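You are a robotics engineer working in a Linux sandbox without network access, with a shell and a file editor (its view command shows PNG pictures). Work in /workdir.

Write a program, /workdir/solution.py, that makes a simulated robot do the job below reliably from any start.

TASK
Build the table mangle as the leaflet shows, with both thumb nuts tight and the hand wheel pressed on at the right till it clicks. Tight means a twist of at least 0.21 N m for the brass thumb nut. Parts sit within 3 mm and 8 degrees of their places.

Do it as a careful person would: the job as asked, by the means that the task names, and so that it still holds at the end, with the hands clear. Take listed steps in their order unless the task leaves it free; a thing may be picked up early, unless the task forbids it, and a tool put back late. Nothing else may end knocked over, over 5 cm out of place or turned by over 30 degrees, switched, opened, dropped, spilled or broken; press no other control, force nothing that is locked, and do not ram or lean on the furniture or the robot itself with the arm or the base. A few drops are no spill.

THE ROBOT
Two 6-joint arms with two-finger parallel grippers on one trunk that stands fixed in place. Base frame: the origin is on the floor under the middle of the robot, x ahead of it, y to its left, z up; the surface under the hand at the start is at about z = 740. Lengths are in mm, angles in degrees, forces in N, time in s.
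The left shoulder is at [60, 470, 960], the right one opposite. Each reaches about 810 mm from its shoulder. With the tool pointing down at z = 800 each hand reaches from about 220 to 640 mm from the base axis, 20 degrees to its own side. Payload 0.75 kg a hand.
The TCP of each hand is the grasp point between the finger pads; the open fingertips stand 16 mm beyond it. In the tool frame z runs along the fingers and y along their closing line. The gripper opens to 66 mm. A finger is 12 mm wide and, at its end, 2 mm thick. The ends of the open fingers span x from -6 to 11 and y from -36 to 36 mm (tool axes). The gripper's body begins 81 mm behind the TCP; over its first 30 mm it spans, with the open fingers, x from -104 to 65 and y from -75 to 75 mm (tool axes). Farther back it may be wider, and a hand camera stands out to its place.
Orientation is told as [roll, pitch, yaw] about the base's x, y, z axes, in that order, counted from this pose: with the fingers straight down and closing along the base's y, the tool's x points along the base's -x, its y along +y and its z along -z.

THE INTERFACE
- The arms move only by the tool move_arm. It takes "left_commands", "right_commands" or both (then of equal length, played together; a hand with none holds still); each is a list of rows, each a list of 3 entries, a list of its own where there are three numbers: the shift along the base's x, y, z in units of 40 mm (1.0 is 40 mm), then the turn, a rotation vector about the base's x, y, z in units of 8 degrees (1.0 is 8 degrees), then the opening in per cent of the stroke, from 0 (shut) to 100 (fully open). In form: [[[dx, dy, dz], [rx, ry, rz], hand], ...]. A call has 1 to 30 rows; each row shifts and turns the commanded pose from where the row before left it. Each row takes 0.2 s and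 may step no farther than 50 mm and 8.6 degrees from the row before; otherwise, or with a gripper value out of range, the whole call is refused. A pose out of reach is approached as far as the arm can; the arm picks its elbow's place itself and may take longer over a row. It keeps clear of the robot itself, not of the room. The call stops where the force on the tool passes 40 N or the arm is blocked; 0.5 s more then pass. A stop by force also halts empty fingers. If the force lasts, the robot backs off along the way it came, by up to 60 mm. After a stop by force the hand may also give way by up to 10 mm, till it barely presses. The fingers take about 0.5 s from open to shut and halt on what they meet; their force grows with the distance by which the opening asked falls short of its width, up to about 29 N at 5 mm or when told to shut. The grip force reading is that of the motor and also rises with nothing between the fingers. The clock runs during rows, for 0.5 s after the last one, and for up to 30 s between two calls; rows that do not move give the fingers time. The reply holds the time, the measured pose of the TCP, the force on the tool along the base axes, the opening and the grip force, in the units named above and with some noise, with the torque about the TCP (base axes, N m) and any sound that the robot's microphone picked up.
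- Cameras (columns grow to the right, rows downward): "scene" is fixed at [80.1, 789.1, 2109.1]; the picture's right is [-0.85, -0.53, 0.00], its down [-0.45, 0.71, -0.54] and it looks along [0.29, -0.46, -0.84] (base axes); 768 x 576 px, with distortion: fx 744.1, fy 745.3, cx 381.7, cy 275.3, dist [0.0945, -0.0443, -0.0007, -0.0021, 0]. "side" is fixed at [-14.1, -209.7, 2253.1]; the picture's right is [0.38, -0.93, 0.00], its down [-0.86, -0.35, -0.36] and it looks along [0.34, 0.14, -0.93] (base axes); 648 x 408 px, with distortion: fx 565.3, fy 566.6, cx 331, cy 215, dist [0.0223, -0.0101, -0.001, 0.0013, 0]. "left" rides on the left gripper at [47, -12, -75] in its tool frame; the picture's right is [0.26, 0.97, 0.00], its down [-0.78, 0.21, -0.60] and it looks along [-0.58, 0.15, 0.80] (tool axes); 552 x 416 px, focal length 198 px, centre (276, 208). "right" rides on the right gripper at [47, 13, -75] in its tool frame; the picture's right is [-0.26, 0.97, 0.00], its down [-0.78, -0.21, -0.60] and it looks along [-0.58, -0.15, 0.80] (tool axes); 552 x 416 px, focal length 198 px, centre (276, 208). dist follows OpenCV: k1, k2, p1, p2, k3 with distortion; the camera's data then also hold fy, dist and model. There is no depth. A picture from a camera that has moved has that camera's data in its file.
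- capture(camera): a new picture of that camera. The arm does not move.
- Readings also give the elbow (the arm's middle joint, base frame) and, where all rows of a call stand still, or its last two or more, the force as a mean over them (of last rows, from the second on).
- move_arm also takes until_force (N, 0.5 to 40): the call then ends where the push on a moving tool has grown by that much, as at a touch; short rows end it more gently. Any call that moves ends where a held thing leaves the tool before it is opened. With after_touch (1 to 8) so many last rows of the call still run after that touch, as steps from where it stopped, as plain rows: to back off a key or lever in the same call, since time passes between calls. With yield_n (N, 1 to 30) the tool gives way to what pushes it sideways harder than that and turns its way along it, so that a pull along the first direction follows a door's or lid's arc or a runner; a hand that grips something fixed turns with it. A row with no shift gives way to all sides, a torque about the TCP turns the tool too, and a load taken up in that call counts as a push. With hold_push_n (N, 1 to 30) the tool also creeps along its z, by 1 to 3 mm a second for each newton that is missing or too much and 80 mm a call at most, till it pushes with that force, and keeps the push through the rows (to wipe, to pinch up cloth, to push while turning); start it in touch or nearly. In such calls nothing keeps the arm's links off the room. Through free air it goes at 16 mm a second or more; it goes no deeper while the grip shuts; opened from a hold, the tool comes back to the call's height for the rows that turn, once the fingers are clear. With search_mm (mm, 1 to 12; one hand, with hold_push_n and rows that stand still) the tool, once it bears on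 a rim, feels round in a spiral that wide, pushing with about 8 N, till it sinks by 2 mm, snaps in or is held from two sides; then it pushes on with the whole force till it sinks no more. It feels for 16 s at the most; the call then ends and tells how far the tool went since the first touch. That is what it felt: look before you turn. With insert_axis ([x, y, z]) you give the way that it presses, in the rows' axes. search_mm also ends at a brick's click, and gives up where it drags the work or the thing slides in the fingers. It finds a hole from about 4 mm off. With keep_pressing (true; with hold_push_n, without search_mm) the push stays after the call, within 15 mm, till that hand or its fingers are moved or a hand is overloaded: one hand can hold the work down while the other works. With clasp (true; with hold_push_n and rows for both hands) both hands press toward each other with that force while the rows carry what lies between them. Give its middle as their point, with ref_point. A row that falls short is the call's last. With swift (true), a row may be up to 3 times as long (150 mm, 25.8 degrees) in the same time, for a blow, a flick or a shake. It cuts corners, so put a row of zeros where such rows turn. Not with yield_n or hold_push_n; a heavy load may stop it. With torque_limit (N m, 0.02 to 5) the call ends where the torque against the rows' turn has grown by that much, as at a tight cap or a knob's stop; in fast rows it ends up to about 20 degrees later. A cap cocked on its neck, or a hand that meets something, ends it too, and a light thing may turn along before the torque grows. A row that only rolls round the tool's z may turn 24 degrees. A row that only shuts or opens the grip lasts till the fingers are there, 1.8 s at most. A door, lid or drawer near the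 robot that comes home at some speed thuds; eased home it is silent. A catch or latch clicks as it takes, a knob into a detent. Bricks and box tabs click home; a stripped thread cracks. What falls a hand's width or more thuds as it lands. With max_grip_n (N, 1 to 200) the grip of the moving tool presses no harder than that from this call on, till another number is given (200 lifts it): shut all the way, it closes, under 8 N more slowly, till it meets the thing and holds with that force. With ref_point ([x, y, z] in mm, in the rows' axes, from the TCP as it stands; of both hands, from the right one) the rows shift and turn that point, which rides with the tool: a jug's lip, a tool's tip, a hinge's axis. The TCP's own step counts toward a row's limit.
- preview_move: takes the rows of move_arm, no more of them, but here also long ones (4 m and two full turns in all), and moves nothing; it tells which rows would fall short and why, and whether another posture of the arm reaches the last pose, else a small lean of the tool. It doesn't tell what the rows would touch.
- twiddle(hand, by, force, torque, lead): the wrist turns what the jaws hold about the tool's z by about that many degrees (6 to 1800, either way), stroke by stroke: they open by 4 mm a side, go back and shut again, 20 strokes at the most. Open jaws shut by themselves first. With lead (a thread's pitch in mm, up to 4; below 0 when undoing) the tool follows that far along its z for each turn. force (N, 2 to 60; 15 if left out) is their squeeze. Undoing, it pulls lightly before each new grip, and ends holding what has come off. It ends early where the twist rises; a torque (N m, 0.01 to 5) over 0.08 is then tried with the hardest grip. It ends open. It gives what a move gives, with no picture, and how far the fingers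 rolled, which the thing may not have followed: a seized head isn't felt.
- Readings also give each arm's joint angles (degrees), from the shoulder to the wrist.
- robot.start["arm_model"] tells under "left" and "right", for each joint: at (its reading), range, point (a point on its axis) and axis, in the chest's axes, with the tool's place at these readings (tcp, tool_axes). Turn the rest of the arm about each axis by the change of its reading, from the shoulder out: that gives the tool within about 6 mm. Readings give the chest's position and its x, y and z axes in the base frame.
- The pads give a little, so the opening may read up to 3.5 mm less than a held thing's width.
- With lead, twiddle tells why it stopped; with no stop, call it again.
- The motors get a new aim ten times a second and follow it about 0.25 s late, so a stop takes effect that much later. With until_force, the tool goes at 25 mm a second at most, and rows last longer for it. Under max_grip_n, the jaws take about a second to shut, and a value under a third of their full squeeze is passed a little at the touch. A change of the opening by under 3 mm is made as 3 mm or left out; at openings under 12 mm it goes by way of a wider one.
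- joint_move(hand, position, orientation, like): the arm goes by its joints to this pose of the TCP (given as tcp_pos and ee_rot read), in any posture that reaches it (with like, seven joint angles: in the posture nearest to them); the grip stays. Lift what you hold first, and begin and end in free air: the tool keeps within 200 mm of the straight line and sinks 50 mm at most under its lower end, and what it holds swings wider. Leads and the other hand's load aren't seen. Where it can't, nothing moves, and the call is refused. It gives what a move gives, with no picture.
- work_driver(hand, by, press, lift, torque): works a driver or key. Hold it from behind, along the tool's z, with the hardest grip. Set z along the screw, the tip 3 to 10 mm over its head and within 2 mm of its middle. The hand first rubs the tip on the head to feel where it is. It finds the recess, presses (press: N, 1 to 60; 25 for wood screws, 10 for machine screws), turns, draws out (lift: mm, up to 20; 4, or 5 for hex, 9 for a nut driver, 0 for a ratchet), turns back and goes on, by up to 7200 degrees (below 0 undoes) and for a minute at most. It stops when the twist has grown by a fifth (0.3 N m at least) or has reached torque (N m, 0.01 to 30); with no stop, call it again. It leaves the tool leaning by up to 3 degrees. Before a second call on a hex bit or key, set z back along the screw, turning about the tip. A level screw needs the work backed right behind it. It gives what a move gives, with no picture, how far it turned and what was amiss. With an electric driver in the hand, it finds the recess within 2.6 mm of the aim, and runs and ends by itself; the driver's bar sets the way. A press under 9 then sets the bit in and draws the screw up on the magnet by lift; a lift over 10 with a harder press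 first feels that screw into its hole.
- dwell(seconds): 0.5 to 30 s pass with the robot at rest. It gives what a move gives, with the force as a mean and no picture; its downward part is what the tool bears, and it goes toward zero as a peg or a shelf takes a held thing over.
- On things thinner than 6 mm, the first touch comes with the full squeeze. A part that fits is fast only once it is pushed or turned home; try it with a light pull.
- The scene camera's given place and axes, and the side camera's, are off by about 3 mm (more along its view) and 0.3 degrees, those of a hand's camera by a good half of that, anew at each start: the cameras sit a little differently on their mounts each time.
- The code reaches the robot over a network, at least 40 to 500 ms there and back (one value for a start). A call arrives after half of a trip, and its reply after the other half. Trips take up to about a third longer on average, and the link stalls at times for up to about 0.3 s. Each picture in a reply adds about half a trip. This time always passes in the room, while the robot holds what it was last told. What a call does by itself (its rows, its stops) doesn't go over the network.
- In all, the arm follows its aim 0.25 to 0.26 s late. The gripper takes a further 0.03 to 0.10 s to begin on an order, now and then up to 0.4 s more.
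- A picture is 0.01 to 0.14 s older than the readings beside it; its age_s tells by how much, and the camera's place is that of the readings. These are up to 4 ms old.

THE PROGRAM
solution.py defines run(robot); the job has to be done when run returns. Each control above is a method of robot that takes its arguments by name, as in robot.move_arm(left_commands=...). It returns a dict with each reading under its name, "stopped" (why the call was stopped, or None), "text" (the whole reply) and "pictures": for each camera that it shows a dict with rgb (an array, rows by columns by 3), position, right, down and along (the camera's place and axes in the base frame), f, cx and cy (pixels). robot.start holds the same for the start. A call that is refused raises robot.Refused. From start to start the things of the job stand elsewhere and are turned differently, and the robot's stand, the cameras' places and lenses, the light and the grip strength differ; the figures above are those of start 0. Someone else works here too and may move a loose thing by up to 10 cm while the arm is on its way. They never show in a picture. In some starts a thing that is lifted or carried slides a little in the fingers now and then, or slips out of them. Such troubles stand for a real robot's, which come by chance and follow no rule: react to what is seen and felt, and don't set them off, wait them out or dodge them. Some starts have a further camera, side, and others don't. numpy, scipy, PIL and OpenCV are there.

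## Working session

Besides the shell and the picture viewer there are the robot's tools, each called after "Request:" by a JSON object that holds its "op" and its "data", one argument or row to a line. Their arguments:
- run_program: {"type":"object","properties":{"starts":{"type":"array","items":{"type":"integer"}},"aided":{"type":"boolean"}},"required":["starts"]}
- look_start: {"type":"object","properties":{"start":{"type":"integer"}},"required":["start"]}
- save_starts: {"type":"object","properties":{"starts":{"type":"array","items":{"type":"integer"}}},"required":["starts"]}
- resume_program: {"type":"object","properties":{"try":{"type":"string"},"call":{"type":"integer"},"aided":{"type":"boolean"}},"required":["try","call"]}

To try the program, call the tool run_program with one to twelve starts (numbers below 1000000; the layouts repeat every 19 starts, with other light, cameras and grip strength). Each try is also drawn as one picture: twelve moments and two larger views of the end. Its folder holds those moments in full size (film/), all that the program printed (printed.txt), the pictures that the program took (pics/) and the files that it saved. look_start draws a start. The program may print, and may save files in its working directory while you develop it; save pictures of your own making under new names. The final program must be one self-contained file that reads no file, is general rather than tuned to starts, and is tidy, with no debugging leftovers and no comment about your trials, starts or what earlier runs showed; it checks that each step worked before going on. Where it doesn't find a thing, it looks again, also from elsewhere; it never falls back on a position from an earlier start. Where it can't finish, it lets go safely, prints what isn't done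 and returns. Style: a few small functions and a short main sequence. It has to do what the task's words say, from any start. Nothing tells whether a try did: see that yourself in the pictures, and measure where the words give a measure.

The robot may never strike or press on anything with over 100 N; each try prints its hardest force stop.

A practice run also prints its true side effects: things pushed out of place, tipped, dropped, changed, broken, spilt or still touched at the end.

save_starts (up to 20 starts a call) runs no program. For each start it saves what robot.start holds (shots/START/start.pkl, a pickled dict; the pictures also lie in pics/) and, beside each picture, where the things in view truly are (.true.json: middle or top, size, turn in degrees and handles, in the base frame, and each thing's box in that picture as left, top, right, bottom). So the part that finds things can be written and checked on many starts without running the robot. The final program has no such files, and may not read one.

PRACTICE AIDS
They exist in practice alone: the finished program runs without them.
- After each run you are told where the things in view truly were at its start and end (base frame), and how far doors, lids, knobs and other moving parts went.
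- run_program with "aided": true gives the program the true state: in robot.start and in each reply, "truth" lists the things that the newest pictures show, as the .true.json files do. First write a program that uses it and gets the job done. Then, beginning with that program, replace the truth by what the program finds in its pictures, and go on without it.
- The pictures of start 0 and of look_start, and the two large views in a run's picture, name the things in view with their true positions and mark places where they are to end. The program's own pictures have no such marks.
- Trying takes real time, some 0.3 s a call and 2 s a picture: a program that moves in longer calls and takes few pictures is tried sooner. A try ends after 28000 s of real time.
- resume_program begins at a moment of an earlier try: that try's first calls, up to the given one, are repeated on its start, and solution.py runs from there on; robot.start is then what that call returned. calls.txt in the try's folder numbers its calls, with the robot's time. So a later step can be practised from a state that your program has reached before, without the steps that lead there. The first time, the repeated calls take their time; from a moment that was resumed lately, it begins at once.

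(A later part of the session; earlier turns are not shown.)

```bash
cd /workdir && cat src/j_find.py src/k_hand.py src/l_fasten.py src/m_job.py
```

```text
# ---------------------------------------------------------------- finding the parts

ROUGHLY_LYING, LYING = np.array([5, 5, 1.5, 0.4, 0.4, 8]), np.array([2.5, 2.5, 1.5, 0.4, 0.4, 4])


def fit_lying(part, pose, views, others, doubt):
    """Fits a part that lies on the table, also turned in the ways that look much alike."""
    pivot = shift(*pose[:3, 3])
    fit = best_fit(Body(part.shape, pose), views, others, doubt, pivot)
    if len(part.look_alikes) > 1:
        bodies = [Body(part.shape, fit.pose @ T) for T in part.look_alikes]
        body = max(bodies, key=lambda body: sum(evidence(body, view, others) for view in views))
        fit = Fit(body, views, others, ROUGHLY_LYING, shift(*body.pose[:3, 3]), (3, 3, 2, 2))
    return fit


def search(cell, part, views):
    """Looks for the part all over the table in the views, and takes the best fit for its pose if it is good."""
    def area(step):
        x, y = np.meshgrid(np.arange(-270, 260, step), np.arange(-620, 560, step))
        return carry(cell.table.pose, np.dstack([x, y, 0 * x]))

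    part.pose, fits = None, []
    others = cell.things() + [Body(LEAFLET_ZONE, cell.frame.pose)]
    found = [(colour, pose, view) for view in views for rest in part.rests
             for colour, pose in spot(view, part.shape, rest, area, others)]
    found.sort(key=lambda item: -item[0])
    for colour, pose, view in found[:5]:
        if colour > found[0][0] - 0.25 and all(norm(pose[:3, 3] - fit.pose[:3, 3]) > 6 for _, fit in fits):
            near = [v for v in views if v is view or v.shows(carry(pose, part.shape.skin(10)), others).mean() > 0.6]
            for yaw in (0, 90) if part.shape in (BEARING, BLOCK) else (0,):
                turned = stepped(pose, np.array([0, 0, 0, 0, 0, yaw]))
                fits.append((colour, fit_lying(part, turned, near, cell.things(), ROUGHLY_LYING)))
    fits = [(colour, fit) for colour, fit in fits if gaps(part.shape, fit.pose[None], cell.things())[0] > -3]
    if fits:
        colour, best = max(fits, key=lambda item: item[1].score + 0.3 * item[0])
        cell.note('search', part, colour, best, fits)
        if best.score + 0.3 * colour > 0.65 * part.clearness:
            part.pose = best.pose
    return part.pose is not None


def overviews(cell, places):
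    views = []
    for y in places:
        arm = cell.arms['left' if y > 50 else 'right']
        cell.park(cell.other(arm))
        views.append(cell.overview(arm, y))
    return views


def rest_under(cell, roller):
    """The pose of the rest, which holds both rollers side by side."""
    axis, middle = roller.pose[:3, 1], roller.pose[:3, 3]
    pose = shift(*middle[:2], cell.table.pose[2, 3]) @ turn(Z, np.degrees(np.arctan2(-axis[0], axis[1])))
    return pose @ shift(-42.2 * np.sign(pose[0, 0]))


def find_parts(cell):
    """Takes stock of the table; looks again from elsewhere for what is missing."""
    views = []
    for places in ((-250, -50, 150, 400), (480, 280, 0, -170), (-320, -100, 100, 340)):
        views += overviews(cell, places)
        for part in cell.parts:
            if part.pose is None and search(cell, part, views) and part.shape is GREY_ROLLER:
                cell.rest.pose = rest_under(cell, part)
        if all(part.pose is not None for part in cell.parts):
            break
    cell.unseen = [Body(LEAFLET_ZONE, cell.frame.pose)]


def find_again(cell, part):
    """Looks for a part that has gone, first around where it was last seen."""
    part.pose, views = None, []
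    for offset in (0, -90, 90, -200, 200, -400, 400):
        views += overviews(cell, [int(np.clip(part.last_seen[1] + offset, -330, 480))])
        if len(views) > 1 and search(cell, part, views):
            return
    raise Trouble(f'the {part.name} was not found')
# ---------------------------------------------------------------- taking and placing

SLIPPED, HELD = np.array([3, 0.7, 3, 1.5, 7, 1.5]), np.array([1.5, 0.7, 1.5, 1, 2.5, 1])
OFFERED = np.array([2.5, 2.5, 2.5, 1.2, 1.2, 1.2])


def sight_loose(cell, arm, part, first):
    """Corrects the pose of a part that is about to be taken; returns how it has moved."""
    view, giver, before = cell.look(arm), cell.holder(part), part.pose
    screens, pivot = cell.screens(arm, part), shift(*part.middle())
    if not first:
        fit = Fit(part, [view], screens, (OFFERED if giver else LYING) / 2, pivot)
    elif giver:
        fit = best_fit(part, [view], screens, OFFERED, pivot)
    else:
        fit = fit_lying(part, part.pose, [view], screens, ROUGHLY_LYING)
    cell.note('loose', part, view, fit)
    if fit.score < 0.42 * part.clearness:
        if not giver:
            part.last_seen = part.middle()
            search(cell, part, [view])
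        raise Trouble(f'the {part.name} was not where it had been')
    part.pose = fit.pose
    if giver:
        part.in_tool = inv(giver.tool()) @ part.pose
    return part.pose @ inv(before)


def sight_held(cell, arm, doubt=SLIPPED, at_frame=False):
    """Measures how the part lies in the hand and, at the frame, where the hand truly is."""
    part, view = arm.load, cell.look(arm)
    screens = cell.screens(arm, part)
    fit = (best_fit if doubt is SLIPPED else Fit)(part, [view], screens, doubt, arm.tool() @ shift(PAD, 0, 6))
    cell.note('held', part, view, fit)
    if fit.score > 0.35 * part.clearness:
        part.in_tool = inv(arm.tool()) @ fit.pose
    if at_frame:
        before = view.pose
        cell.note('frame', cell.frame, view, cell.register(view))
        arm.drift = view.pose @ inv(before) @ arm.drift
    return view


def grasp(cell, part, move):
    """Goes to the part, looks at it again and shuts the fingers on it."""
    arm, goal, part.pose = move.arm, move.way[-1] @ move.grip, move.way[-1]
    arm.set_fingers(move.width + WIDE)
    cell.travel(arm, arm.joints(goal @ shift(z=-BACK_OFF), move.bend))
    seen = sight_loose(cell, arm, part, True) @ goal
    if norm(step_between(goal, seen)) > 9:
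        raise Trouble(f'the {part.name} lies otherwise than was thought')
    cell.note('settle', arm.settle(seen @ shift(z=-BACK_OFF), ROUGH))
    arm.glide(seen @ shift(z=-4))
    cell.note('glide', step_between(arm.tool(), seen @ shift(z=-4)))
    seen = sight_loose(cell, arm, part, False) @ seen
    cell.note('settle', arm.settle(seen))
    arm.set_fingers(0, max_grip_n=part.squeeze)
    cell.note('width', arm.width, move.width, arm.reply[arm.hand + '_grip_force'], step_between(arm.tool(), seen))
    if not -4 < arm.width - move.width < 3:
        arm.set_fingers(move.width + WIDE)
        arm.glide(arm.tool() @ shift(z=-BACK_OFF))
        raise Trouble(f'the fingers missed the {part.name}')
    part.in_tool, part.held_width = inv(arm.tool()) @ part.pose, move.width
    arm.load = part
    part.in_tool[1, 3] -= (part.in_tool @ move.grip)[1, 3]


def let_go(cell, arm, spare):
    """Opens the fingers and draws the hand back along them."""
    cell.things()
    part, arm.load = arm.load, None
    arm.drive([arm.q])
    arm.set_fingers(part.held_width + spare)
    arm.glide(arm.tool() @ shift(z=-BACK_OFF))


def take(cell, part, move):
    cell.park(cell.other(move.arm))
    grasp(cell, part, move)
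    move.arm.glide(shift(z=30) @ move.arm.tool())
    sight_held(cell, move.arm)


def hand_over(cell, part, move):
    giver, taker = move.arm, move.taker.arm
    cell.park(taker)
    cell.travel(giver, giver.joints(move.way[-1] @ move.grip, move.bend))
    giver.settle(move.way[-1] @ move.grip, ROUGH)
    sight_held(cell, giver)
    width = part.held_width
    grasp(cell, part, move.taker._replace(way=[giver.tool() @ part.in_tool]))
    giver.load = None
    giver.set_fingers(width + WIDE)
    giver.glide(giver.tool() @ shift(z=-BACK_OFF))
    cell.park(giver)
    sight_held(cell, taker)


def lay(cell, part, move):
    arm = move.arm
    cell.travel(arm, arm.joints(move.way[0] @ move.grip, move.bend))
    sight_held(cell, arm)
    goal = move.way[-1] @ inv(part.in_tool)
    arm.glide(shift(z=6) @ goal)
    arm.glide(shift(z=-4) @ goal, 4)
    cell.note('lay', step_between(goal, arm.tool()))
    let_go(cell, arm, WIDE)
    part.pose = move.way[-1]


def fetch(cell, part, ways):
    """Gets the part into a hand that can put it in; returns that move."""
    for _ in range(6):
        if part.pose is None:
            find_again(cell, part)
        move = route(cell, part, ways)[0]
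        cell.note('move', move)
        if move.kind == 'put':
            return move
        {'take': take, 'pass': hand_over, 'lay': lay}[move.kind](cell, part, move)
    raise Trouble(f'no good grip on the {part.name}')


def misfit(part, pose, goal, axis):
    """How far a corner of the part at the pose is off the goal at most, across the axis and along it."""
    off = carry(pose, part.shape.corners) - carry(goal, part.shape.corners)
    return norm(np.cross(off, axis), axis=1).max(), abs(off @ axis).max()


def approach(cell, arm, near, gate, axis):
    """Brings the load to the gate in small steps, so that the joints stay wound the same way.

    Returns the shift by which the arm has to be led to get there."""
    part, lead = arm.load, np.eye(4)
    for gain, tolerance in zip((0.7, 0.4, 0.3, 0.2), np.array([0.6, 0.8, 1, 1.3]) * part.play):
        arm.glide(lead @ near @ inv(part.in_tool))
        for share in (0.4, 0.7, 1):
            arm.drive([arm.joints(lead @ stepped(near, share * step_between(near, gate)) @ inv(part.in_tool))])
        pose = arm.tool() @ part.in_tool
        cell.note('approach', step_between(gate, pose), lead[:3, 3])
        if misfit(part, pose, gate, axis)[0] < tolerance or arm.strain(arm.q) > MOST_STRAIN:
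            break
        lead = shift(*np.clip(gain * (gate - pose)[:3, 3], -3, 3)) @ lead
    return lead


def slide_in(cell, arm, gate, end):
    """Steps the load on toward the end till it is there or held up; returns whether it got there."""
    part, free, back = arm.load, arm.force, step_between(end, gate)
    length, axis = norm(back[:3]), -unit(back[:3])
    aim = left = (end - arm.tool() @ part.in_tool)[:3, 3] @ axis
    while left > 0.7 and left - aim < 22:
        guided = 8 < left < length - 9
        if (free - arm.force) @ axis > (15 if guided else 8) and left - aim > 3:
            break
        aim = min(aim, left + 2) - (min(8, left - 6) if guided else 2.5)
        arm.drive([arm.joints(stepped(end, back * aim / length) @ inv(part.in_tool))])
        left = (end - arm.tool() @ part.in_tool)[:3, 3] @ axis
        cell.note('slide', round(left, 1), round(aim, 1), step_between(end, arm.tool() @ part.in_tool), arm.force - free)
    if left > 3.5:
        return False
    sight_held(cell, arm, at_frame=True)
    cell.note('misfit', np.array(misfit(part, arm.tool() @ part.in_tool, end, axis)))
    return max(misfit(part, arm.tool() @ part.in_tool, end, axis)) < 6


def pushing(arm, force):
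    """A level force with that component; what the waist cannot give of it comes from stretching the arm."""
    out = (arm.tool()[:3, 3] - shoulder(arm.hand)) * [1, 1, 0]
    excess = abs(np.cross(out, force)[2]) / 1000 / MOST_WAIST_TORQUE
    return force if excess < 1 else (force + out * (excess - 1) * (force @ force) / (out @ force)) / excess


def press_on(cell, arm, gate, end):
    """Steps the load on, pushing ever harder where it is held up; returns whether it snapped in."""
    part, axis = arm.load, unit(end[:3, 3] - gate[:3, 3])
    arm.heard, depth, aim, push = '', 0, 0, 0
    for _ in range(90):
        aim = (depth if push else max(aim, depth)) + 1.3
        try:
            arm.drive([arm.joints(shift(*aim * axis) @ gate @ inv(part.in_tool))], push=pushing(arm, push * axis))
        except Stopped:
            push = min(push, 15)
        off = (arm.tool() @ part.in_tool - gate)[:3, 3]
        cell.note('press', push, round(aim, 1), off, arm.force, arm.heard)
        if arm.heard or depth < 12 and (push > 7 or norm(np.cross(off, axis)) > 3.5):
            break
        if off @ axis < aim - (0.9 if push else 2.5):
            push = push + 1.5 if push < 31 else 15
        depth = max(depth, off @ axis)
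    arm.drive([arm.q])
    return 'snap' in arm.heard


def withdraw(arm, to, axis):
    """Draws the load back along the axis, as far as the pose."""
    back = (to - arm.tool() @ arm.load.in_tool)[:3, 3] @ axis
    arm.glide(shift(*back * axis) @ arm.tool(), 6)


def insert(cell, part, move):
    """Brings the part along its way; where it catches at the gate, it tries a little to the sides."""
    arm, (hover, gate, end) = move.arm, move.way
    axis = unit(end[:3, 3] - gate[:3, 3])
    near = stepped(gate, 11 * step_between(gate, hover) / norm(hover[:3, 3] - gate[:3, 3]))
    cell.travel(arm, arm.joints(hover @ move.grip, move.bend))
    sight_held(cell, arm, at_frame=True)
    arm.settle(hover @ inv(part.in_tool), ROUGH, point=part.in_tool)
    across = unit(np.cross(axis, arm.tool()[:3, :3] @ SIGHT_LINE + [0.01, 0.02, 0]))
    doubt = HELD
    for depth, side in ((0, 0), (0, 0), (-2, 0), (2, 0), (0, 2), (0, -2), (-4, 0), (4, 0)):
        aside = shift(*depth * np.cross(axis, across) + side * across)
        arm.glide(near @ inv(part.in_tool))
        sight_held(cell, arm, doubt, at_frame=True)
        aside = approach(cell, arm, aside @ near, aside @ gate, axis) @ aside
        if (press_on if part.shape is WHEEL else slide_in)(cell, arm, aside @ gate, aside @ end):
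            return
        withdraw(arm, near, axis)
        doubt = SLIPPED
    arm.glide(hover @ inv(part.in_tool))
    raise Trouble(f'the {part.name} does not go in')


def fit_seated(cell, view, part, seat):
    """Whether the view shows the part at the seat."""
    part.pose = min((seat @ T for T in part.turns), key=lambda T: norm(step_between(part.pose, T)[3:]))
    cell.note('frame', cell.frame, view, cell.register(view))
    screens = cell.screens(cell.arms[view.hand], part)
    fit = Fit(part, [view], screens, np.array([1.5, 1.5, 2.5, 3, 3, 3]), shift(*part.middle()), (5, 3, 2, 2))
    cell.note('seat', part, view, fit)
    return fit.score > 0.4 * part.clearness and norm(fit.step[:3]) < 3.5 and norm(fit.step[3:]) < 8


def is_seated(cell, arm, part, seat):
    """Looks whether the part sits at the seat; if it does not seem so, again from elsewhere."""
    if fit_seated(cell, cell.look(arm), part, seat):
        return True
    points = carry(part.pose, part.shape.skin(5 + part.shape.radius / 10))
    views = (cell.go_look(arm, points, (130, 200), flattest=15, steepest=55) for _ in range(2))
    return any(fit_seated(cell, view, part, seat) for view in views)


def recover(cell):
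    """Takes note of a load that is no longer between the fingers."""
    for arm in cell.arms.values():
        part = arm.load
        if part:
            arm.set_fingers(0)
            if arm.width < max(part.held_width - 5, 1.2):
                print(f'the {part.name} slipped out of the fingers')
                cell.things()
                part.last_seen, part.pose, arm.load = part.middle(), None, None


def mount(cell, part, ways, seat):
    """Puts the part in its seat, whatever goes wrong on the way."""
    for _ in range(6):
        try:
            move = fetch(cell, part, ways)
            insert(cell, part, move)
            let_go(cell, move.arm, NARROW)
            part.seated = is_seated(cell, move.arm, part, seat)
            if part.seated:
                return
            part.last_seen, part.pose = part.middle(), None
            raise Trouble(f'the {part.name} does not sit right')
        except Trouble as trouble:
            print(trouble)
            recover(cell)
    raise Trouble(f'the {part.name} is not in its place')
# ---------------------------------------------------------------- screwing

PITCH, THREAD_LENGTH, STROKE_STEP = 1.0, 6.0, 4
TIGHT = 0.28  # N m; the task's twist, with a margin for the reading


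def longest_run(flags, most):
    """Indices of the longest run of true flags; of its middle, if it is longer than most."""
    runs = [list(run) for flag, run in itertools.groupby(range(len(flags)), flags.__getitem__) if flag]
    run = max(runs, key=len, default=[])
    return run[max(0, (len(run) - most) // 2):][:most]


def plan_stroke(cell, nut, seat):
    """The arm, its bend and the tool poses of the longest clockwise stroke about the stud."""
    strokes, around = [], seat @ turn(Z, -np.arange(0, 480, STROKE_STEP)) @ shift(z=13)
    nut.pose = seat
    for arm, bend, roll, tilt in itertools.product(cell.arms.values(), (1, -1), (0, 180), range(0, 90, 4)):
        tools = around @ turn(Y, 180 - tilt) @ turn(Z, roll) @ shift(-PAD, 0, -10)
        q = arm.joints(tools, bend)
        good = (leeway(q) > 2) & (q[:, 2] > 27) & (q[:, 1] < 65) & (abs(np.gradient(q, axis=0)).max(1) < 15)
        if good.any():
            good[good] = cell.room(arm, q[good], 26 + WIDE, 4, with_other=False) > 2.5
            run = longest_run(good, 30)
            strokes.append((len(run) - tilt / 30, arm, bend, tools[run]))
    merit, *stroke = max(strokes, key=lambda stroke: stroke[0], default=[0])
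    if merit < 2:
        raise Trouble(f'no arm can turn the {nut.name}')
    return stroke


def screw_down(cell, nut, seat):
    """Turns the nut stroke by stroke; once it resists, a short pull shows whether it bears the twist."""
    arm, bend, tools = plan_stroke(cell, nut, seat)
    cell.note('stroke', arm.hand, bend, len(tools), np.degrees(np.arccos(-tools[0, 2, 2])))
    lifted = shift(z=max(THREAD_LENGTH - PITCH * nut.turns_done, 0)) @ tools
    cell.park(cell.other(arm))
    arm.set_fingers(27 + WIDE)
    cell.travel(arm, arm.joints(lifted[0] @ shift(z=-BACK_OFF), bend))
    arm.glide(lifted[0])
    resists = tight = False
    while not tight and nut.turns_done < 10:
        lifted = shift(z=max(THREAD_LENGTH - PITCH * nut.turns_done, 0)) @ tools
        path = arm.joints(lifted)
        arm.drive(path[norm(path - arm.q, axis=1).argmin()::-1], fingers=27 + WIDE)
        miss = arm.settle(lifted[0], np.array([3, 3, 3.5, 4, 4, 4]), 3)
        try:
            arm.drive(path[1:4] if resists else path[1:], fingers=0, **({} if resists else {'torque_limit': TIGHT}))
            tight, resists = resists and arm.torque[2] > TIGHT, arm.torque[2] > TIGHT
        except Stopped as stop:
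            resists = True
            cell.note('stop', stop)
        nut.turns_done += norm(path - arm.q, axis=1).argmin() * STROKE_STEP / 360
        cell.note('turn', round(nut.turns_done, 2), miss[:3], step_between(arm.tool(), lifted[-1])[:3], arm.torque[2], arm.force, arm.width)
    arm.set_fingers(27 + WIDE)
    arm.glide(arm.tool() @ shift(z=-BACK_OFF))
    if not (tight and is_seated(cell, arm, nut, seat)):
        raise Trouble(f'the {nut.name} did not come tight')
# ---------------------------------------------------------------- the job

Step = collections.namedtuple('Step', 'name side ways seat')


def steps():
    """The leaflet's steps, with ways and seats in the frame's axes."""
    sides, wheel = (-1, 1), shift(0, -123.5, 69.4) @ turn(X, 90)
    return [Step('drip pan', 0, pan_ways(), shift(z=12)),
            *[Step('bearing', s, slide_ways(s, 49.5, (0, 25, 50)), shift(0, 95 * s, 49.5)) for s in sides],
            Step('grey roller', 0, roller_ways(69.5, 86), shift(z=69.5)),
            Step('cream roller', 0, roller_ways(109.7, 182), shift(z=109.7)),
            *[Step('pressure block', s, slide_ways(s, 122, (0, 20)), shift(0, 95 * s, 122)) for s in sides],
            *[Step('buffer', s, buffer_ways(shift(0, 95 * s, 122)), shift(0, 95 * s, 141.5)) for s in sides],
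            Step('top bar', 0, bar_ways(), shift(z=166.3)),
            *[Step('thumb nut', s, nut_ways(s), shift(-19.5 * s, 95 * s, 181.3)) for s in sides],
            Step('feed board', 0, board_ways(), shift(-52, 0, 68)),
            Step('hand wheel', 0, wheel_ways(wheel), wheel)]


def pick_part(cell, step):
    """The loose part for the step; of two, the one that lies more to the step's side."""
    loose = [part for part in cell.parts if part.name == step.name and not part.seated]
    return max(loose, key=lambda part: -np.inf if part.pose is None else step.side * part.pose[1, 3])


def carry_out(cell, step):
    part, seat = pick_part(cell, step), cell.frame.pose @ step.seat
    mount(cell, part, [(cost, cell.frame.pose @ np.array(way)) for cost, way in step.ways], seat)
    if part.shape is NUT:
        screw_down(cell, part, seat @ shift(z=-THREAD_LENGTH))


def clear_hands(cell):
    """Lays down what a hand still holds and takes both arms away from the table."""
    for arm in cell.arms.values():
        try:
            cell.park(arm)
        except Trouble as trouble:
            print(trouble)


def run(robot):
    cell, to_do = Cell(robot), steps()
    try:
        cell.find_frame()
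        find_parts(cell)
        while to_do:
            carry_out(cell, to_do[0])
            to_do.pop(0)
    except Trouble as trouble:
        print(f'{trouble}; not done:', ', '.join(step.name for step in to_do))
    clear_hands(cell)
```

```bash
cd /workdir && cat src/c_shape.py src/d_models.py; cat w/hooks.py w/job.py w/S.py w/go.sh w/out.sh w/pl.py
```

```text
# ---------------------------------------------------------------- shapes


def box(x0, x1, y0, y1, z0, z1):
    return np.array(list(itertools.product((x0, x1), (y0, y1), (z0, z1))), float)


def rod(radius, z0, z1, x=0, y=0, tip=None, sides=20):
    """Upright cylinder, or cone that narrows to the radius tip."""
    a = np.linspace(0, 2 * np.pi, sides, endpoint=False)
    ring = np.c_[np.cos(a), np.sin(a), 0 * a] * (1 + 3.3 / sides ** 2)
    return np.vstack([ring * radius + [x, y, z0], ring * (tip or radius) + [x, y, z1]])


def axle(radius, y0, y1, tip=None):
    return rod(radius, y0, y1, tip=tip)[:, [0, 2, 1]]


def mirrored(points, axis):
    return [points, points * np.where(np.arange(3) == axis, -1, 1)]


class Shape:
    """Convex solids, each with a colour, their edges rounded. A 'hole' only adds its rim to the outline."""

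    def __init__(self, rounding=0, **colours):
        solids = [(ConvexHull(p), colour) for colour, group in colours.items() for p in group]
        edges = [(*edge, colour) for hull, colour in solids for edge in self.edges_of(hull)]
        self.points, self.along, self.face_a, self.face_b, self.edge_colour = map(np.array, zip(*edges))
        bluntness = (self.face_a * self.face_b).sum(1, keepdims=True)
        self.sharp = bluntness[:, 0] < 0.85
        self.rounding = rounding * (self.sharp & (self.edge_colour != 'hole'))[:, None]
        self.cores = self.points - self.rounding * (self.face_a + self.face_b) / (1 + bluntness)
        self.hulls, names = zip(*[s for s in solids if s[1] != 'hole'])
        self.colours = np.array(names + ('',))
        planes = [np.unique(hull.equations.round(4), axis=0) for hull in self.hulls]
        self.planes = np.array([np.resize(p, (max(map(len, planes)), 4)) for p in planes])
        self.plane_counts = [len(p) for p in planes]
        self.low = np.array([hull.min_bound for hull in self.hulls])
        self.high = np.array([hull.max_bound for hull in self.hulls])
        self.corners = box(*np.c_[self.low.min(0), self.high.max(0)].ravel())
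        self.middle = self.corners.mean(0)
        self.radius = norm(self.corners[0] - self.middle)
        self.skins = {}

    @staticmethod
    def edges_of(hull):
        """Samples along the edges: place, direction and the normals of both faces."""
        normals, spacing = hull.equations[:, :3], np.clip(hull.area ** 0.5 / 25, 2, 4)
        for f, (corners, neighbours) in enumerate(zip(hull.simplices, hull.neighbors)):
            for k, g in enumerate(neighbours):
                if g > f and normals[f] @ normals[g] < 0.9999:
                    a, b = hull.points[np.delete(corners, k)]
                    count = max(1, round(norm(b - a) / spacing))
                    for t in (np.arange(count) + 0.5) / count:
                        yield a + t * (b - a), unit(b - a), normals[f], normals[g]

    def skin(self, spacing):
        """Points all over the surface."""
        if spacing not in self.skins:
            cloud = [hull.points for hull in self.hulls] + [self.points[self.edge_colour != 'hole']]
            for a, b, c in (hull.points[t] for hull in self.hulls for t in hull.simplices):
                u, v = np.meshgrid(*[np.linspace(0, 1, int(1.5 * norm(e - a) / spacing) + 2) for e in (b, c)])
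                cloud.append(a + np.outer(u[u + v <= 1], b - a) + np.outer(v[u + v <= 1], c - a))
            cloud = np.vstack(cloud)
            self.skins[spacing] = cloud[np.unique(cloud // spacing, axis=0, return_index=True)[1]]
        return self.skins[spacing]

    def gap(self, points, far):
        """Distance of the points from the shape, up to far; negative inside."""
        gap = np.full(len(points), float(far))
        near = np.flatnonzero(((points > self.corners[0] - far) & (points < self.corners[-1] + far)).all(1))
        for planes, count, low, high in zip(self.planes, self.plane_counts, self.low, self.high):
            i = near[((points[near] > low - far) & (points[near] < high + far)).all(1)]
            if len(i):
                gap[i] = np.minimum(gap[i], (points[i] @ planes[:count, :3].T + planes[:count, 3]).max(1))
        return gap

    def cast(self, eye, rays):
        """Where the rays first meet the shape: multiple of the ray, colour and normal."""
        rays = np.where(abs(rays) < 1e-9, 1e-9, rays)
        a, b = (self.low - eye) / rays[:, None], (self.high - eye) / rays[:, None]
        ray, solid = np.nonzero(np.maximum(np.minimum(a, b).max(2), 0) < np.maximum(a, b).min(2))
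        planes = self.planes[solid]
        slope = np.einsum('npk,nk->np', planes[..., :3], rays[ray]) + 1e-12
        t = -(planes[..., :3] @ eye + planes[..., 3]) / slope
        entries = np.where(slope < 0, t, -np.inf)
        entry = entries.max(1, initial=-np.inf)
        hit = np.flatnonzero((entry > 0) & (entry < np.where(slope > 0, t, np.inf).min(1, initial=np.inf)))
        hit = hit[np.argsort(-entry[hit])]
        depth, which, normal = np.full(len(rays), np.inf), np.full(len(rays), -1), np.zeros_like(rays)
        depth[ray[hit]], which[ray[hit]] = entry[hit], solid[hit]
        normal[ray[hit]] = planes[hit, entries[hit].argmax(1), :3]
        return depth, self.colours[which], normal


class Body:
    """A shape at a pose."""

    def __init__(self, shape, pose=None):
        self.shape, self.pose = shape, pose

    def middle(self):
        return carry(self.pose, self.shape.middle[None])[0]

    def cast(self, eye, rays):
        return self.shape.cast(carry(inv(self.pose), eye[None])[0], rays @ self.pose[:3, :3])


def gaps(shape, poses, bodies, spacing=5, far=20):
    """Least distance, up to far, between the shape at each of the poses and the bodies."""
    least = np.full(len(poses), float(far))
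    for body in bodies:
        T = inv(body.pose) @ poses
        corners = carry(T, shape.corners)
        near = np.flatnonzero(((corners.max(1) > body.shape.corners[0] - far)
                               & (corners.min(1) < body.shape.corners[-1] + far)).all(1))
        if len(near):
            points = carry(T[near], shape.skin(spacing)).reshape(-1, 3)
            least[near] = np.minimum(least[near], body.shape.gap(points, far).reshape(len(near), -1).min(1))
    return least
# ---------------------------------------------------------------- the robot and the things

# A finger's y counts outward from its pad.
FINGER = Shape(hand=[np.vstack([box(-2.5, 8, 0, 2.5, 16, 16), box(-6, 11.5, 1, 8, 0, 0),
                                box(-22, 19, 4.5, 23, -40, -40)]),
                     box(-25, 22, 5, 27, -74, -40), axle(13, 5, 26) + [18, 0, -52]])
PALM = {hand: Shape(hand=[box(-26, 26, -76, 76, -105, -73), box(-39, 39, -45, 45, -140, -73),
                          box(38, 66, 12 * s - 12, 12 * s + 12, -96, -72),
                          box(-113, -39, -28, 28, -140, -95), box(-38, 38, -38, 38, -235, -140)])
        for hand, s in SIDE.items()}
UPPER_LINK = Shape(hand=[box(-45, 45, -50, 50, -40, 340), box(0, 100, -50, 50, 260, 340)])
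FORE_LINK = Shape(hand=[box(-38, 38, -42, 42, -40, 320)])
PLATFORM = Body(Shape(hand=[box(-300, 185, -700, 700, 0, 840)]), np.eye(4))
TABLE = Shape(table=[box(-272, 450, -700, 700, -100, 0)])


def finger_poses(tool, width):
    out = np.eye(4) + np.multiply.outer(width / 2, shift(y=1) - np.eye(4))
    return [tool @ out, tool @ np.diag([1., -1, 1, 1]) @ out]


def both_ways(points):
    return [piece for half in mirrored(points, X) for piece in mirrored(half, Y)]


def wall(a, b, inner_a, inner_b, height):
    return np.array([[*corner, z] for corner in (a, b, inner_a, inner_b) for z in (0, height)])


# The frame's origin lies on the table, midway between the slots; y runs along the rollers.
# Each part has the frame's axes as it sits in the mangle, but for the wheel, whose axis is z.
FRAME = Shape(1.5, green=[box(-69.7, 49.3, -124.6, 124.6, 1.3, 10.4), *mirrored(box(-26.4, 26.4, 87.2, 102.9, 10.4, 49.5), Y),
                          *mirrored(box(-63.7, -26.4, 87.2, 102.9, 10.4, 66.6), Y),
                          *both_ways(box(12.6, 26.4, 87.2, 102.9, 49.5, 166.3))],
              steel=[*mirrored(rod(3.85, 66.6, 80.4, -52, 95), Y), *mirrored(rod(3.85, 80.4, 83.8, -52, 95, 2.6), Y),
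                     rod(2.7, 166.3, 191, -19.5, 95), rod(2.7, 166.3, 191, 19.5, -95)])
LEAFLET = Shape(white=[carry(turn(Y, 33), box(0, 3, -214, 214, 0, 317))])
LEAFLET_ZONE = Shape(white=[np.vstack([box(95, 450, -620, 50, 0, 0), box(260, 450, -620, 50, 280, 280)])])
REST = Shape(wood=[box(-74, 74, -70, 70, 0, 8), *both_ways(box(17, 27, 52, 68, 8, 15)),
                   *both_ways(box(57.5, 67.5, 52, 68, 8, 15))])
PAN = Shape(tin=[box(-26, 26, -81, 81, 0, 2), *mirrored(box(27.5, 28.7, -78, 78, 0, 23.5), X),
                 *mirrored(box(-23, 23, 82.8, 84, 0, 23.5), Y),
                 *both_ways(wall((28.7, 78), (27, 82.3), (27.5, 78), (26.2, 81.5), 23.5)),
                 *both_ways(wall((23, 84), (27, 82.3), (23, 82.8), (26.2, 81.5), 23.5))])
BEARING = Shape(1, wood=[box(-11.9, 11.9, -8.75, 8.75, 0, 14.8), *mirrored(box(-17.8, 17.8, 8.75, 12.45, 0, 14.8), Y),
                         *mirrored(box(5.7, 11.9, -8.75, 8.75, 14.8, 26.7), X),
                         *both_ways(box(5.7, 17.8, 8.75, 12.45, 14.8, 26.7))])
GREY_ROLLER = Shape(grey=[axle(20, -75, 75)], steel=[axle(4.9, -137, 111), axle(3.5, -141, -137, 4.9),
                                                      *mirrored(axle(12.3, 75, 81, 4.9), Y)])
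CREAM_ROLLER = Shape(brass=[*mirrored(axle(11.8, 75, 103), Y), *mirrored(axle(16.9, 75, 82), Y),
                            *mirrored(axle(16.9, 82, 85.8, 11.8), Y)], cream=[axle(20, -75.2, 75.2)])
BLOCK = Shape(1, black=[box(-11.9, 11.9, -8.8, 8.8, 0, 19.4), *mirrored(box(-17.9, 17.9, 8.8, 12.5, 5.7, 19.4), Y)],
              steel=[rod(3.85, 19.4, 25.5), rod(3.85, 25.5, 28.9, tip=2.6)])
BUFFER = Shape(0.5, red=[rod(10.9, 0, 24.4)], hole=[rod(4.5, 0, 24.4)])
BAR = Shape(1, green=[box(-28.1, 28.1, -111.9, 111.9, 0, 8.1), box(-8, 8, -47, 47, 8.1, 25.5)],
            hole=[rod(3.6, 0, 8.1, -19.5, 95), rod(3.6, 0, 8.1, 19.5, -95)])
NUT = Shape(0.6, brass=[rod(7.85, 0, 6.2), rod(13.4, 6.2, 17.1)], hole=[rod(3, 0, 17.1)])
BOARD = Shape(1, wood=[box(-21, 21, -110.2, 110.2, 0, 11.8)], hole=mirrored(rod(4.6, 0, 11.8, 0, 95), Y))
RIM = np.vstack([carry(turn(Z, a), box(37, 46.3, 0, 0, 0, 9.5)) for a in (0, 22.5)])
WHEEL = Shape(red=[rod(11.7, 0, 33.5), *carry(turn(Z, np.arange(16) * 22.5), RIM),
                   *carry(turn(Z, np.arange(4) * 90), box(11, 37.5, -2.7, 2.7, 1.9, 6.8))],
              wood=[rod(5.3, 9.5, 32, 40.7)])
# ---- DEV HOOKS
import pickle,time,traceback,sys,os
np.set_printoptions(precision=1,suppress=True,linewidth=200)
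_src=open('/workdir/w/P.py').read(); exec(_src[_src.index('def draw('):])
class Rec:
    def __init__(s,robot):
        s._r=robot; s.start=robot.start; s.Refused=robot.Refused; s.log=[('start',{},s.pack(robot.start))]; s.n=0; s.t=0; s.truth=robot.start.get('truth')
    def pack(s,r):
        r=dict(r)
        if r.get('pictures'): r['pictures']={k:{**p,'rgb':cv2.imencode('.png',p['rgb'],[cv2.IMWRITE_PNG_COMPRESSION,1])[1]} for k,p in r['pictures'].items() if k in SIDE}
        return r
    def __getattr__(s,name):
        def call(**kw):
            try: r=getattr(s._r,name)(**kw)
            except s.Refused as e: s.log.append((name,kw,{'refused':str(e)})); say('REFUSED',name,e,np.array(kw.get('like',0))); raise
            s.n+=1; s.t=r.get('t',s.t); s.log.append((name,kw,s.pack(r)))
            if r.get('heard') or r.get('stopped'): say('EVENT',r.get('heard'),r.get('stopped'))
            if r.get('truth'): s.truth=r['truth']
            return r
        return call
def recorded(body):
    def run(robot):
        R=robot if type(robot).__name__=='Replay' else Rec(robot); globals()['ROBOT']=R; t=time.process_time()
        try: body(R)
        except Exception: traceback.print_exc(file=sys.stdout)
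        print('cpu',round(time.process_time()-t),'calls',R.n)
        if R is not robot: pickle.dump(R.log,open('log.pkl','wb')); print('\n'*3000)
    return run
def say(*a): print(f'[{ROBOT.n} {ROBOT.t:.0f}s]',*a,flush=True)
def desc(o):
    T=o.way[-1]@o.grip; q=o.arm.joints(np.array(o.way)@o.grip,o.bend)
    return f"{o.kind}:{o.arm.hand[0]} c{o.cost:.1f} w{o.width:.0f} t{np.degrees(np.arccos(-T[2,2])):.0f} az{np.degrees(np.arctan2(T[1,2],T[0,2])):.0f}{'v^'[int(T[2,0]>0)]} L{leeway(q).min():.0f} z{o.way[-1][2,3]-740:.0f}"+(' >'+desc(o.taker) if o.taker else '')
SHEET=[]
def note(cell,kind,*a):
    if kind=='search': say('search',a[0].name,round(a[1],2),round(a[2].score,2),xyz(a[2].pose))
    elif kind=='move': say(desc(a[0]))
    elif len(a)==3 and isinstance(a[2],Fit):
        body,view,fit=a; say(kind,getattr(body,'name',''),view.hand,f'{fit.score:.2f} {fit.met}',fit.step,'sd',np.sqrt(np.diag(inv(fit.weight))))
        b=body if kind=='frame' else fit.body
        try: SHEET.append(draw(view,[b],cell.things(body),size=330,pad=25,text=f'{ROBOT.n} {kind} {fit.score:.2f}'))
        except Exception as e: pass
    else: say(kind,*a)
Cell.note=note
def flush_sheet(name):
    if SHEET: tile(SHEET[:25],f'sheet_{name}.jpg',5); del SHEET[:25]
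    if SHEET: flush_sheet(name+'b')
def snapshot(cell,k):
    names={id(p):i for i,p in enumerate(cell.parts)}
    arms={h:{**{n:v for n,v in a.__dict__.items() if n not in('robot','load','reply')},'load':names.get(id(a.load))} for h,a in cell.arms.items()}
    parts=[{n:v for n,v in p.__dict__.items() if n in('pose','in_tool','held_width','seated','last_seen','turns_done')} for p in cell.parts]
    pickle.dump(dict(arms=arms,parts=parts,frame=cell.frame.pose,rest=cell.rest.pose,k=k,n=ROBOT.n,start=START),open(f'snap_{k}.pkl','wb')); say('== SNAP',k)
def restore(path,robot=None):
    import types
    S=pickle.load(open(path,'rb')); c=Cell(types.SimpleNamespace(start=S['start'])); c.robot=robot; globals()['START']=S['start']
    for p,d in zip(c.parts,S['parts']): p.__dict__.update(d)
    for h,a in c.arms.items():
        a.__dict__.update({n:v for n,v in S['arms'][h].items() if n not in('band','wound','wound_doubt')}); a.robot=robot; robot and a.read(robot.start); a.aim=S['arms'][h].get('aim',forward(h,a.q)); a.load=None if a.load is None else c.parts[a.load]
    c.frame.pose=c.table.pose=S['frame']; c.rest.pose=S['rest']; c.unseen=[Body(LEAFLET_ZONE,c.frame.pose)]
    if robot: robot.n=S['n']
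    return c,S['k']
def begin(robot,resume=None):
    if resume: return restore(resume,robot)
    globals()['START']={**{k:v for k,v in robot.start.items() if k!='pictures'},'pictures':{h:{**robot.start['pictures'][h],'rgb':None} for h in SIDE}}
    c=Cell(robot); c.find_frame(); say('frame',xyz(c.frame.pose),len(c.sightings),[a.errors for a in c.arms.values()]); del SHEET[:]
    find_parts(c); return c,0
def job(robot):
    c,k0=begin(robot,RESUME); FIX(c)
    for k,step in enumerate(steps()):
        if k<k0 or k in SKIP: continue
        snapshot(c,k)
        if k>LAST: return
        say('=====',k,step.name,step.side)
        try: carry_out(c,step)
        except Trouble as t:
            say('FAILED',t); snapshot(c,100+k); return
        finally: flush_sheet(str(k))
    clear_hands(c); say('ALL DONE')
RESUME=None; LAST=99; SKIP=[]; FIX=lambda c:None
run=recorded(job)
"load dev build offline; usage: exec, then c,k=restore(path)"
import sys,os,types
os.system('cd /workdir && python w/build.py dev >/dev/null && cp solution.py /tmp/devsol.py')
exec(compile(open('/tmp/devsol.py').read(),'/tmp/devsol.py','exec'))
ROBOT=types.SimpleNamespace(n=0,t=0)
def step_of(c,k):
    s=steps()[k]; return pick_part(c,s),[(cost,c.frame.pose@np.array(w)) for cost,w in s.ways],c.frame.pose@s.seat
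#!/bin/bash
# usage: go.sh 'python config lines'
cd /workdir; (cat w/job.py; echo "$1") > w/cur.py; python w/build.py w/cur.py
#!/bin/bash
# usage: out.sh [run] [exclude regex]
cd /workdir; r=${1:-$(ls runs | tail -1)}; r=$(ls -d runs/$r* | head -1); grep -v '^$' $r/printed.txt | grep -Ev "${2:-search|\] frame  |\] settle|\] glide}" | sed -e 's/ sd \[.*//' -e 's/^\[\([0-9]*\) [0-9]*s\]/\1/' -e 's/  */ /g' | cut -c1-${3:-150}
exec(open('/workdir/w/P.py').read())
L=load('/workdir/w/layouts.pkl'); t=time.time(); PARTS=make_parts(); print('make',time.time()-t,[(p.name,len(p.grips)) for p in PARTS[:10]])
def setup(s):
    st=load(f'/workdir/shots/{s}/start.pkl'); c=Cell(types.SimpleNamespace(start=st))
    c.frame.pose=c.table.pose=shift(*{5:(640,100),15:(640,100),1:(590,150)}.get(s,(590,100)),740)
    for a in c.arms.values(): a.q=PARKED.copy()
    c.parts=PARTS
    for p in PARTS: p.pose=None; p.seated=False
    for t in L[s]:
        b=true_body(t); p=[p for p in PARTS if p.shape is b.shape and p.pose is None][0]; p.pose=b.pose
        if b.shape is CREAM_ROLLER: c.rest.pose=b.pose@shift(42.2,0,-28)
    c.unseen=[Body(LEAFLET_ZONE,c.frame.pose)]; return c
def all_steps(c):
    F=c.frame.pose; return [(s.name,[(k,F@np.array(w)) for k,w in s.ways],F@s.seat) for s in steps()]
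def desc(o,seat=None):
    T=o.way[-1]@o.grip; q=o.arm.joints(o.way@o.grip,o.bend)
    return f"{o.kind}:{o.arm.hand[0]} c{o.cost:.1f} w{o.width:.0f} t{np.degrees(np.arccos(-T[2,2])):.0f} az{np.degrees(np.arctan2(T[1,2],T[0,2])):.0f}{'v^'[int(T[2,0]>0)]} L{leeway(q).min():.0f}"+(f' s{o.way[-1][2,3]-seat[2,3]:.0f}' if o.kind=='put' and seat is not None else '')+(' >'+desc(o.taker) if o.taker else '')
if __name__=='__main__':
  only=os.environ.get('ONLY')
  for s in map(int,sys.argv[1:]):
    c=setup(s); print('== layout',s)
    for name,ways,seat in all_steps(c):
        t=time.time(); ps=[p for p in c.parts if p.name==name and not p.seated]; p=min(ps,key=lambda p:p.pose[1,3])
        if not only or name.split()[-1] in only.split(','):
            try: txt=' | '.join(desc(m,seat) for m in route(c,p,ways))
            except Trouble as e: txt='--------'
            print(f'{name:15s}{time.time()-t:4.1f}s',txt,flush=True)
        p.pose=seat; p.seated=True
```

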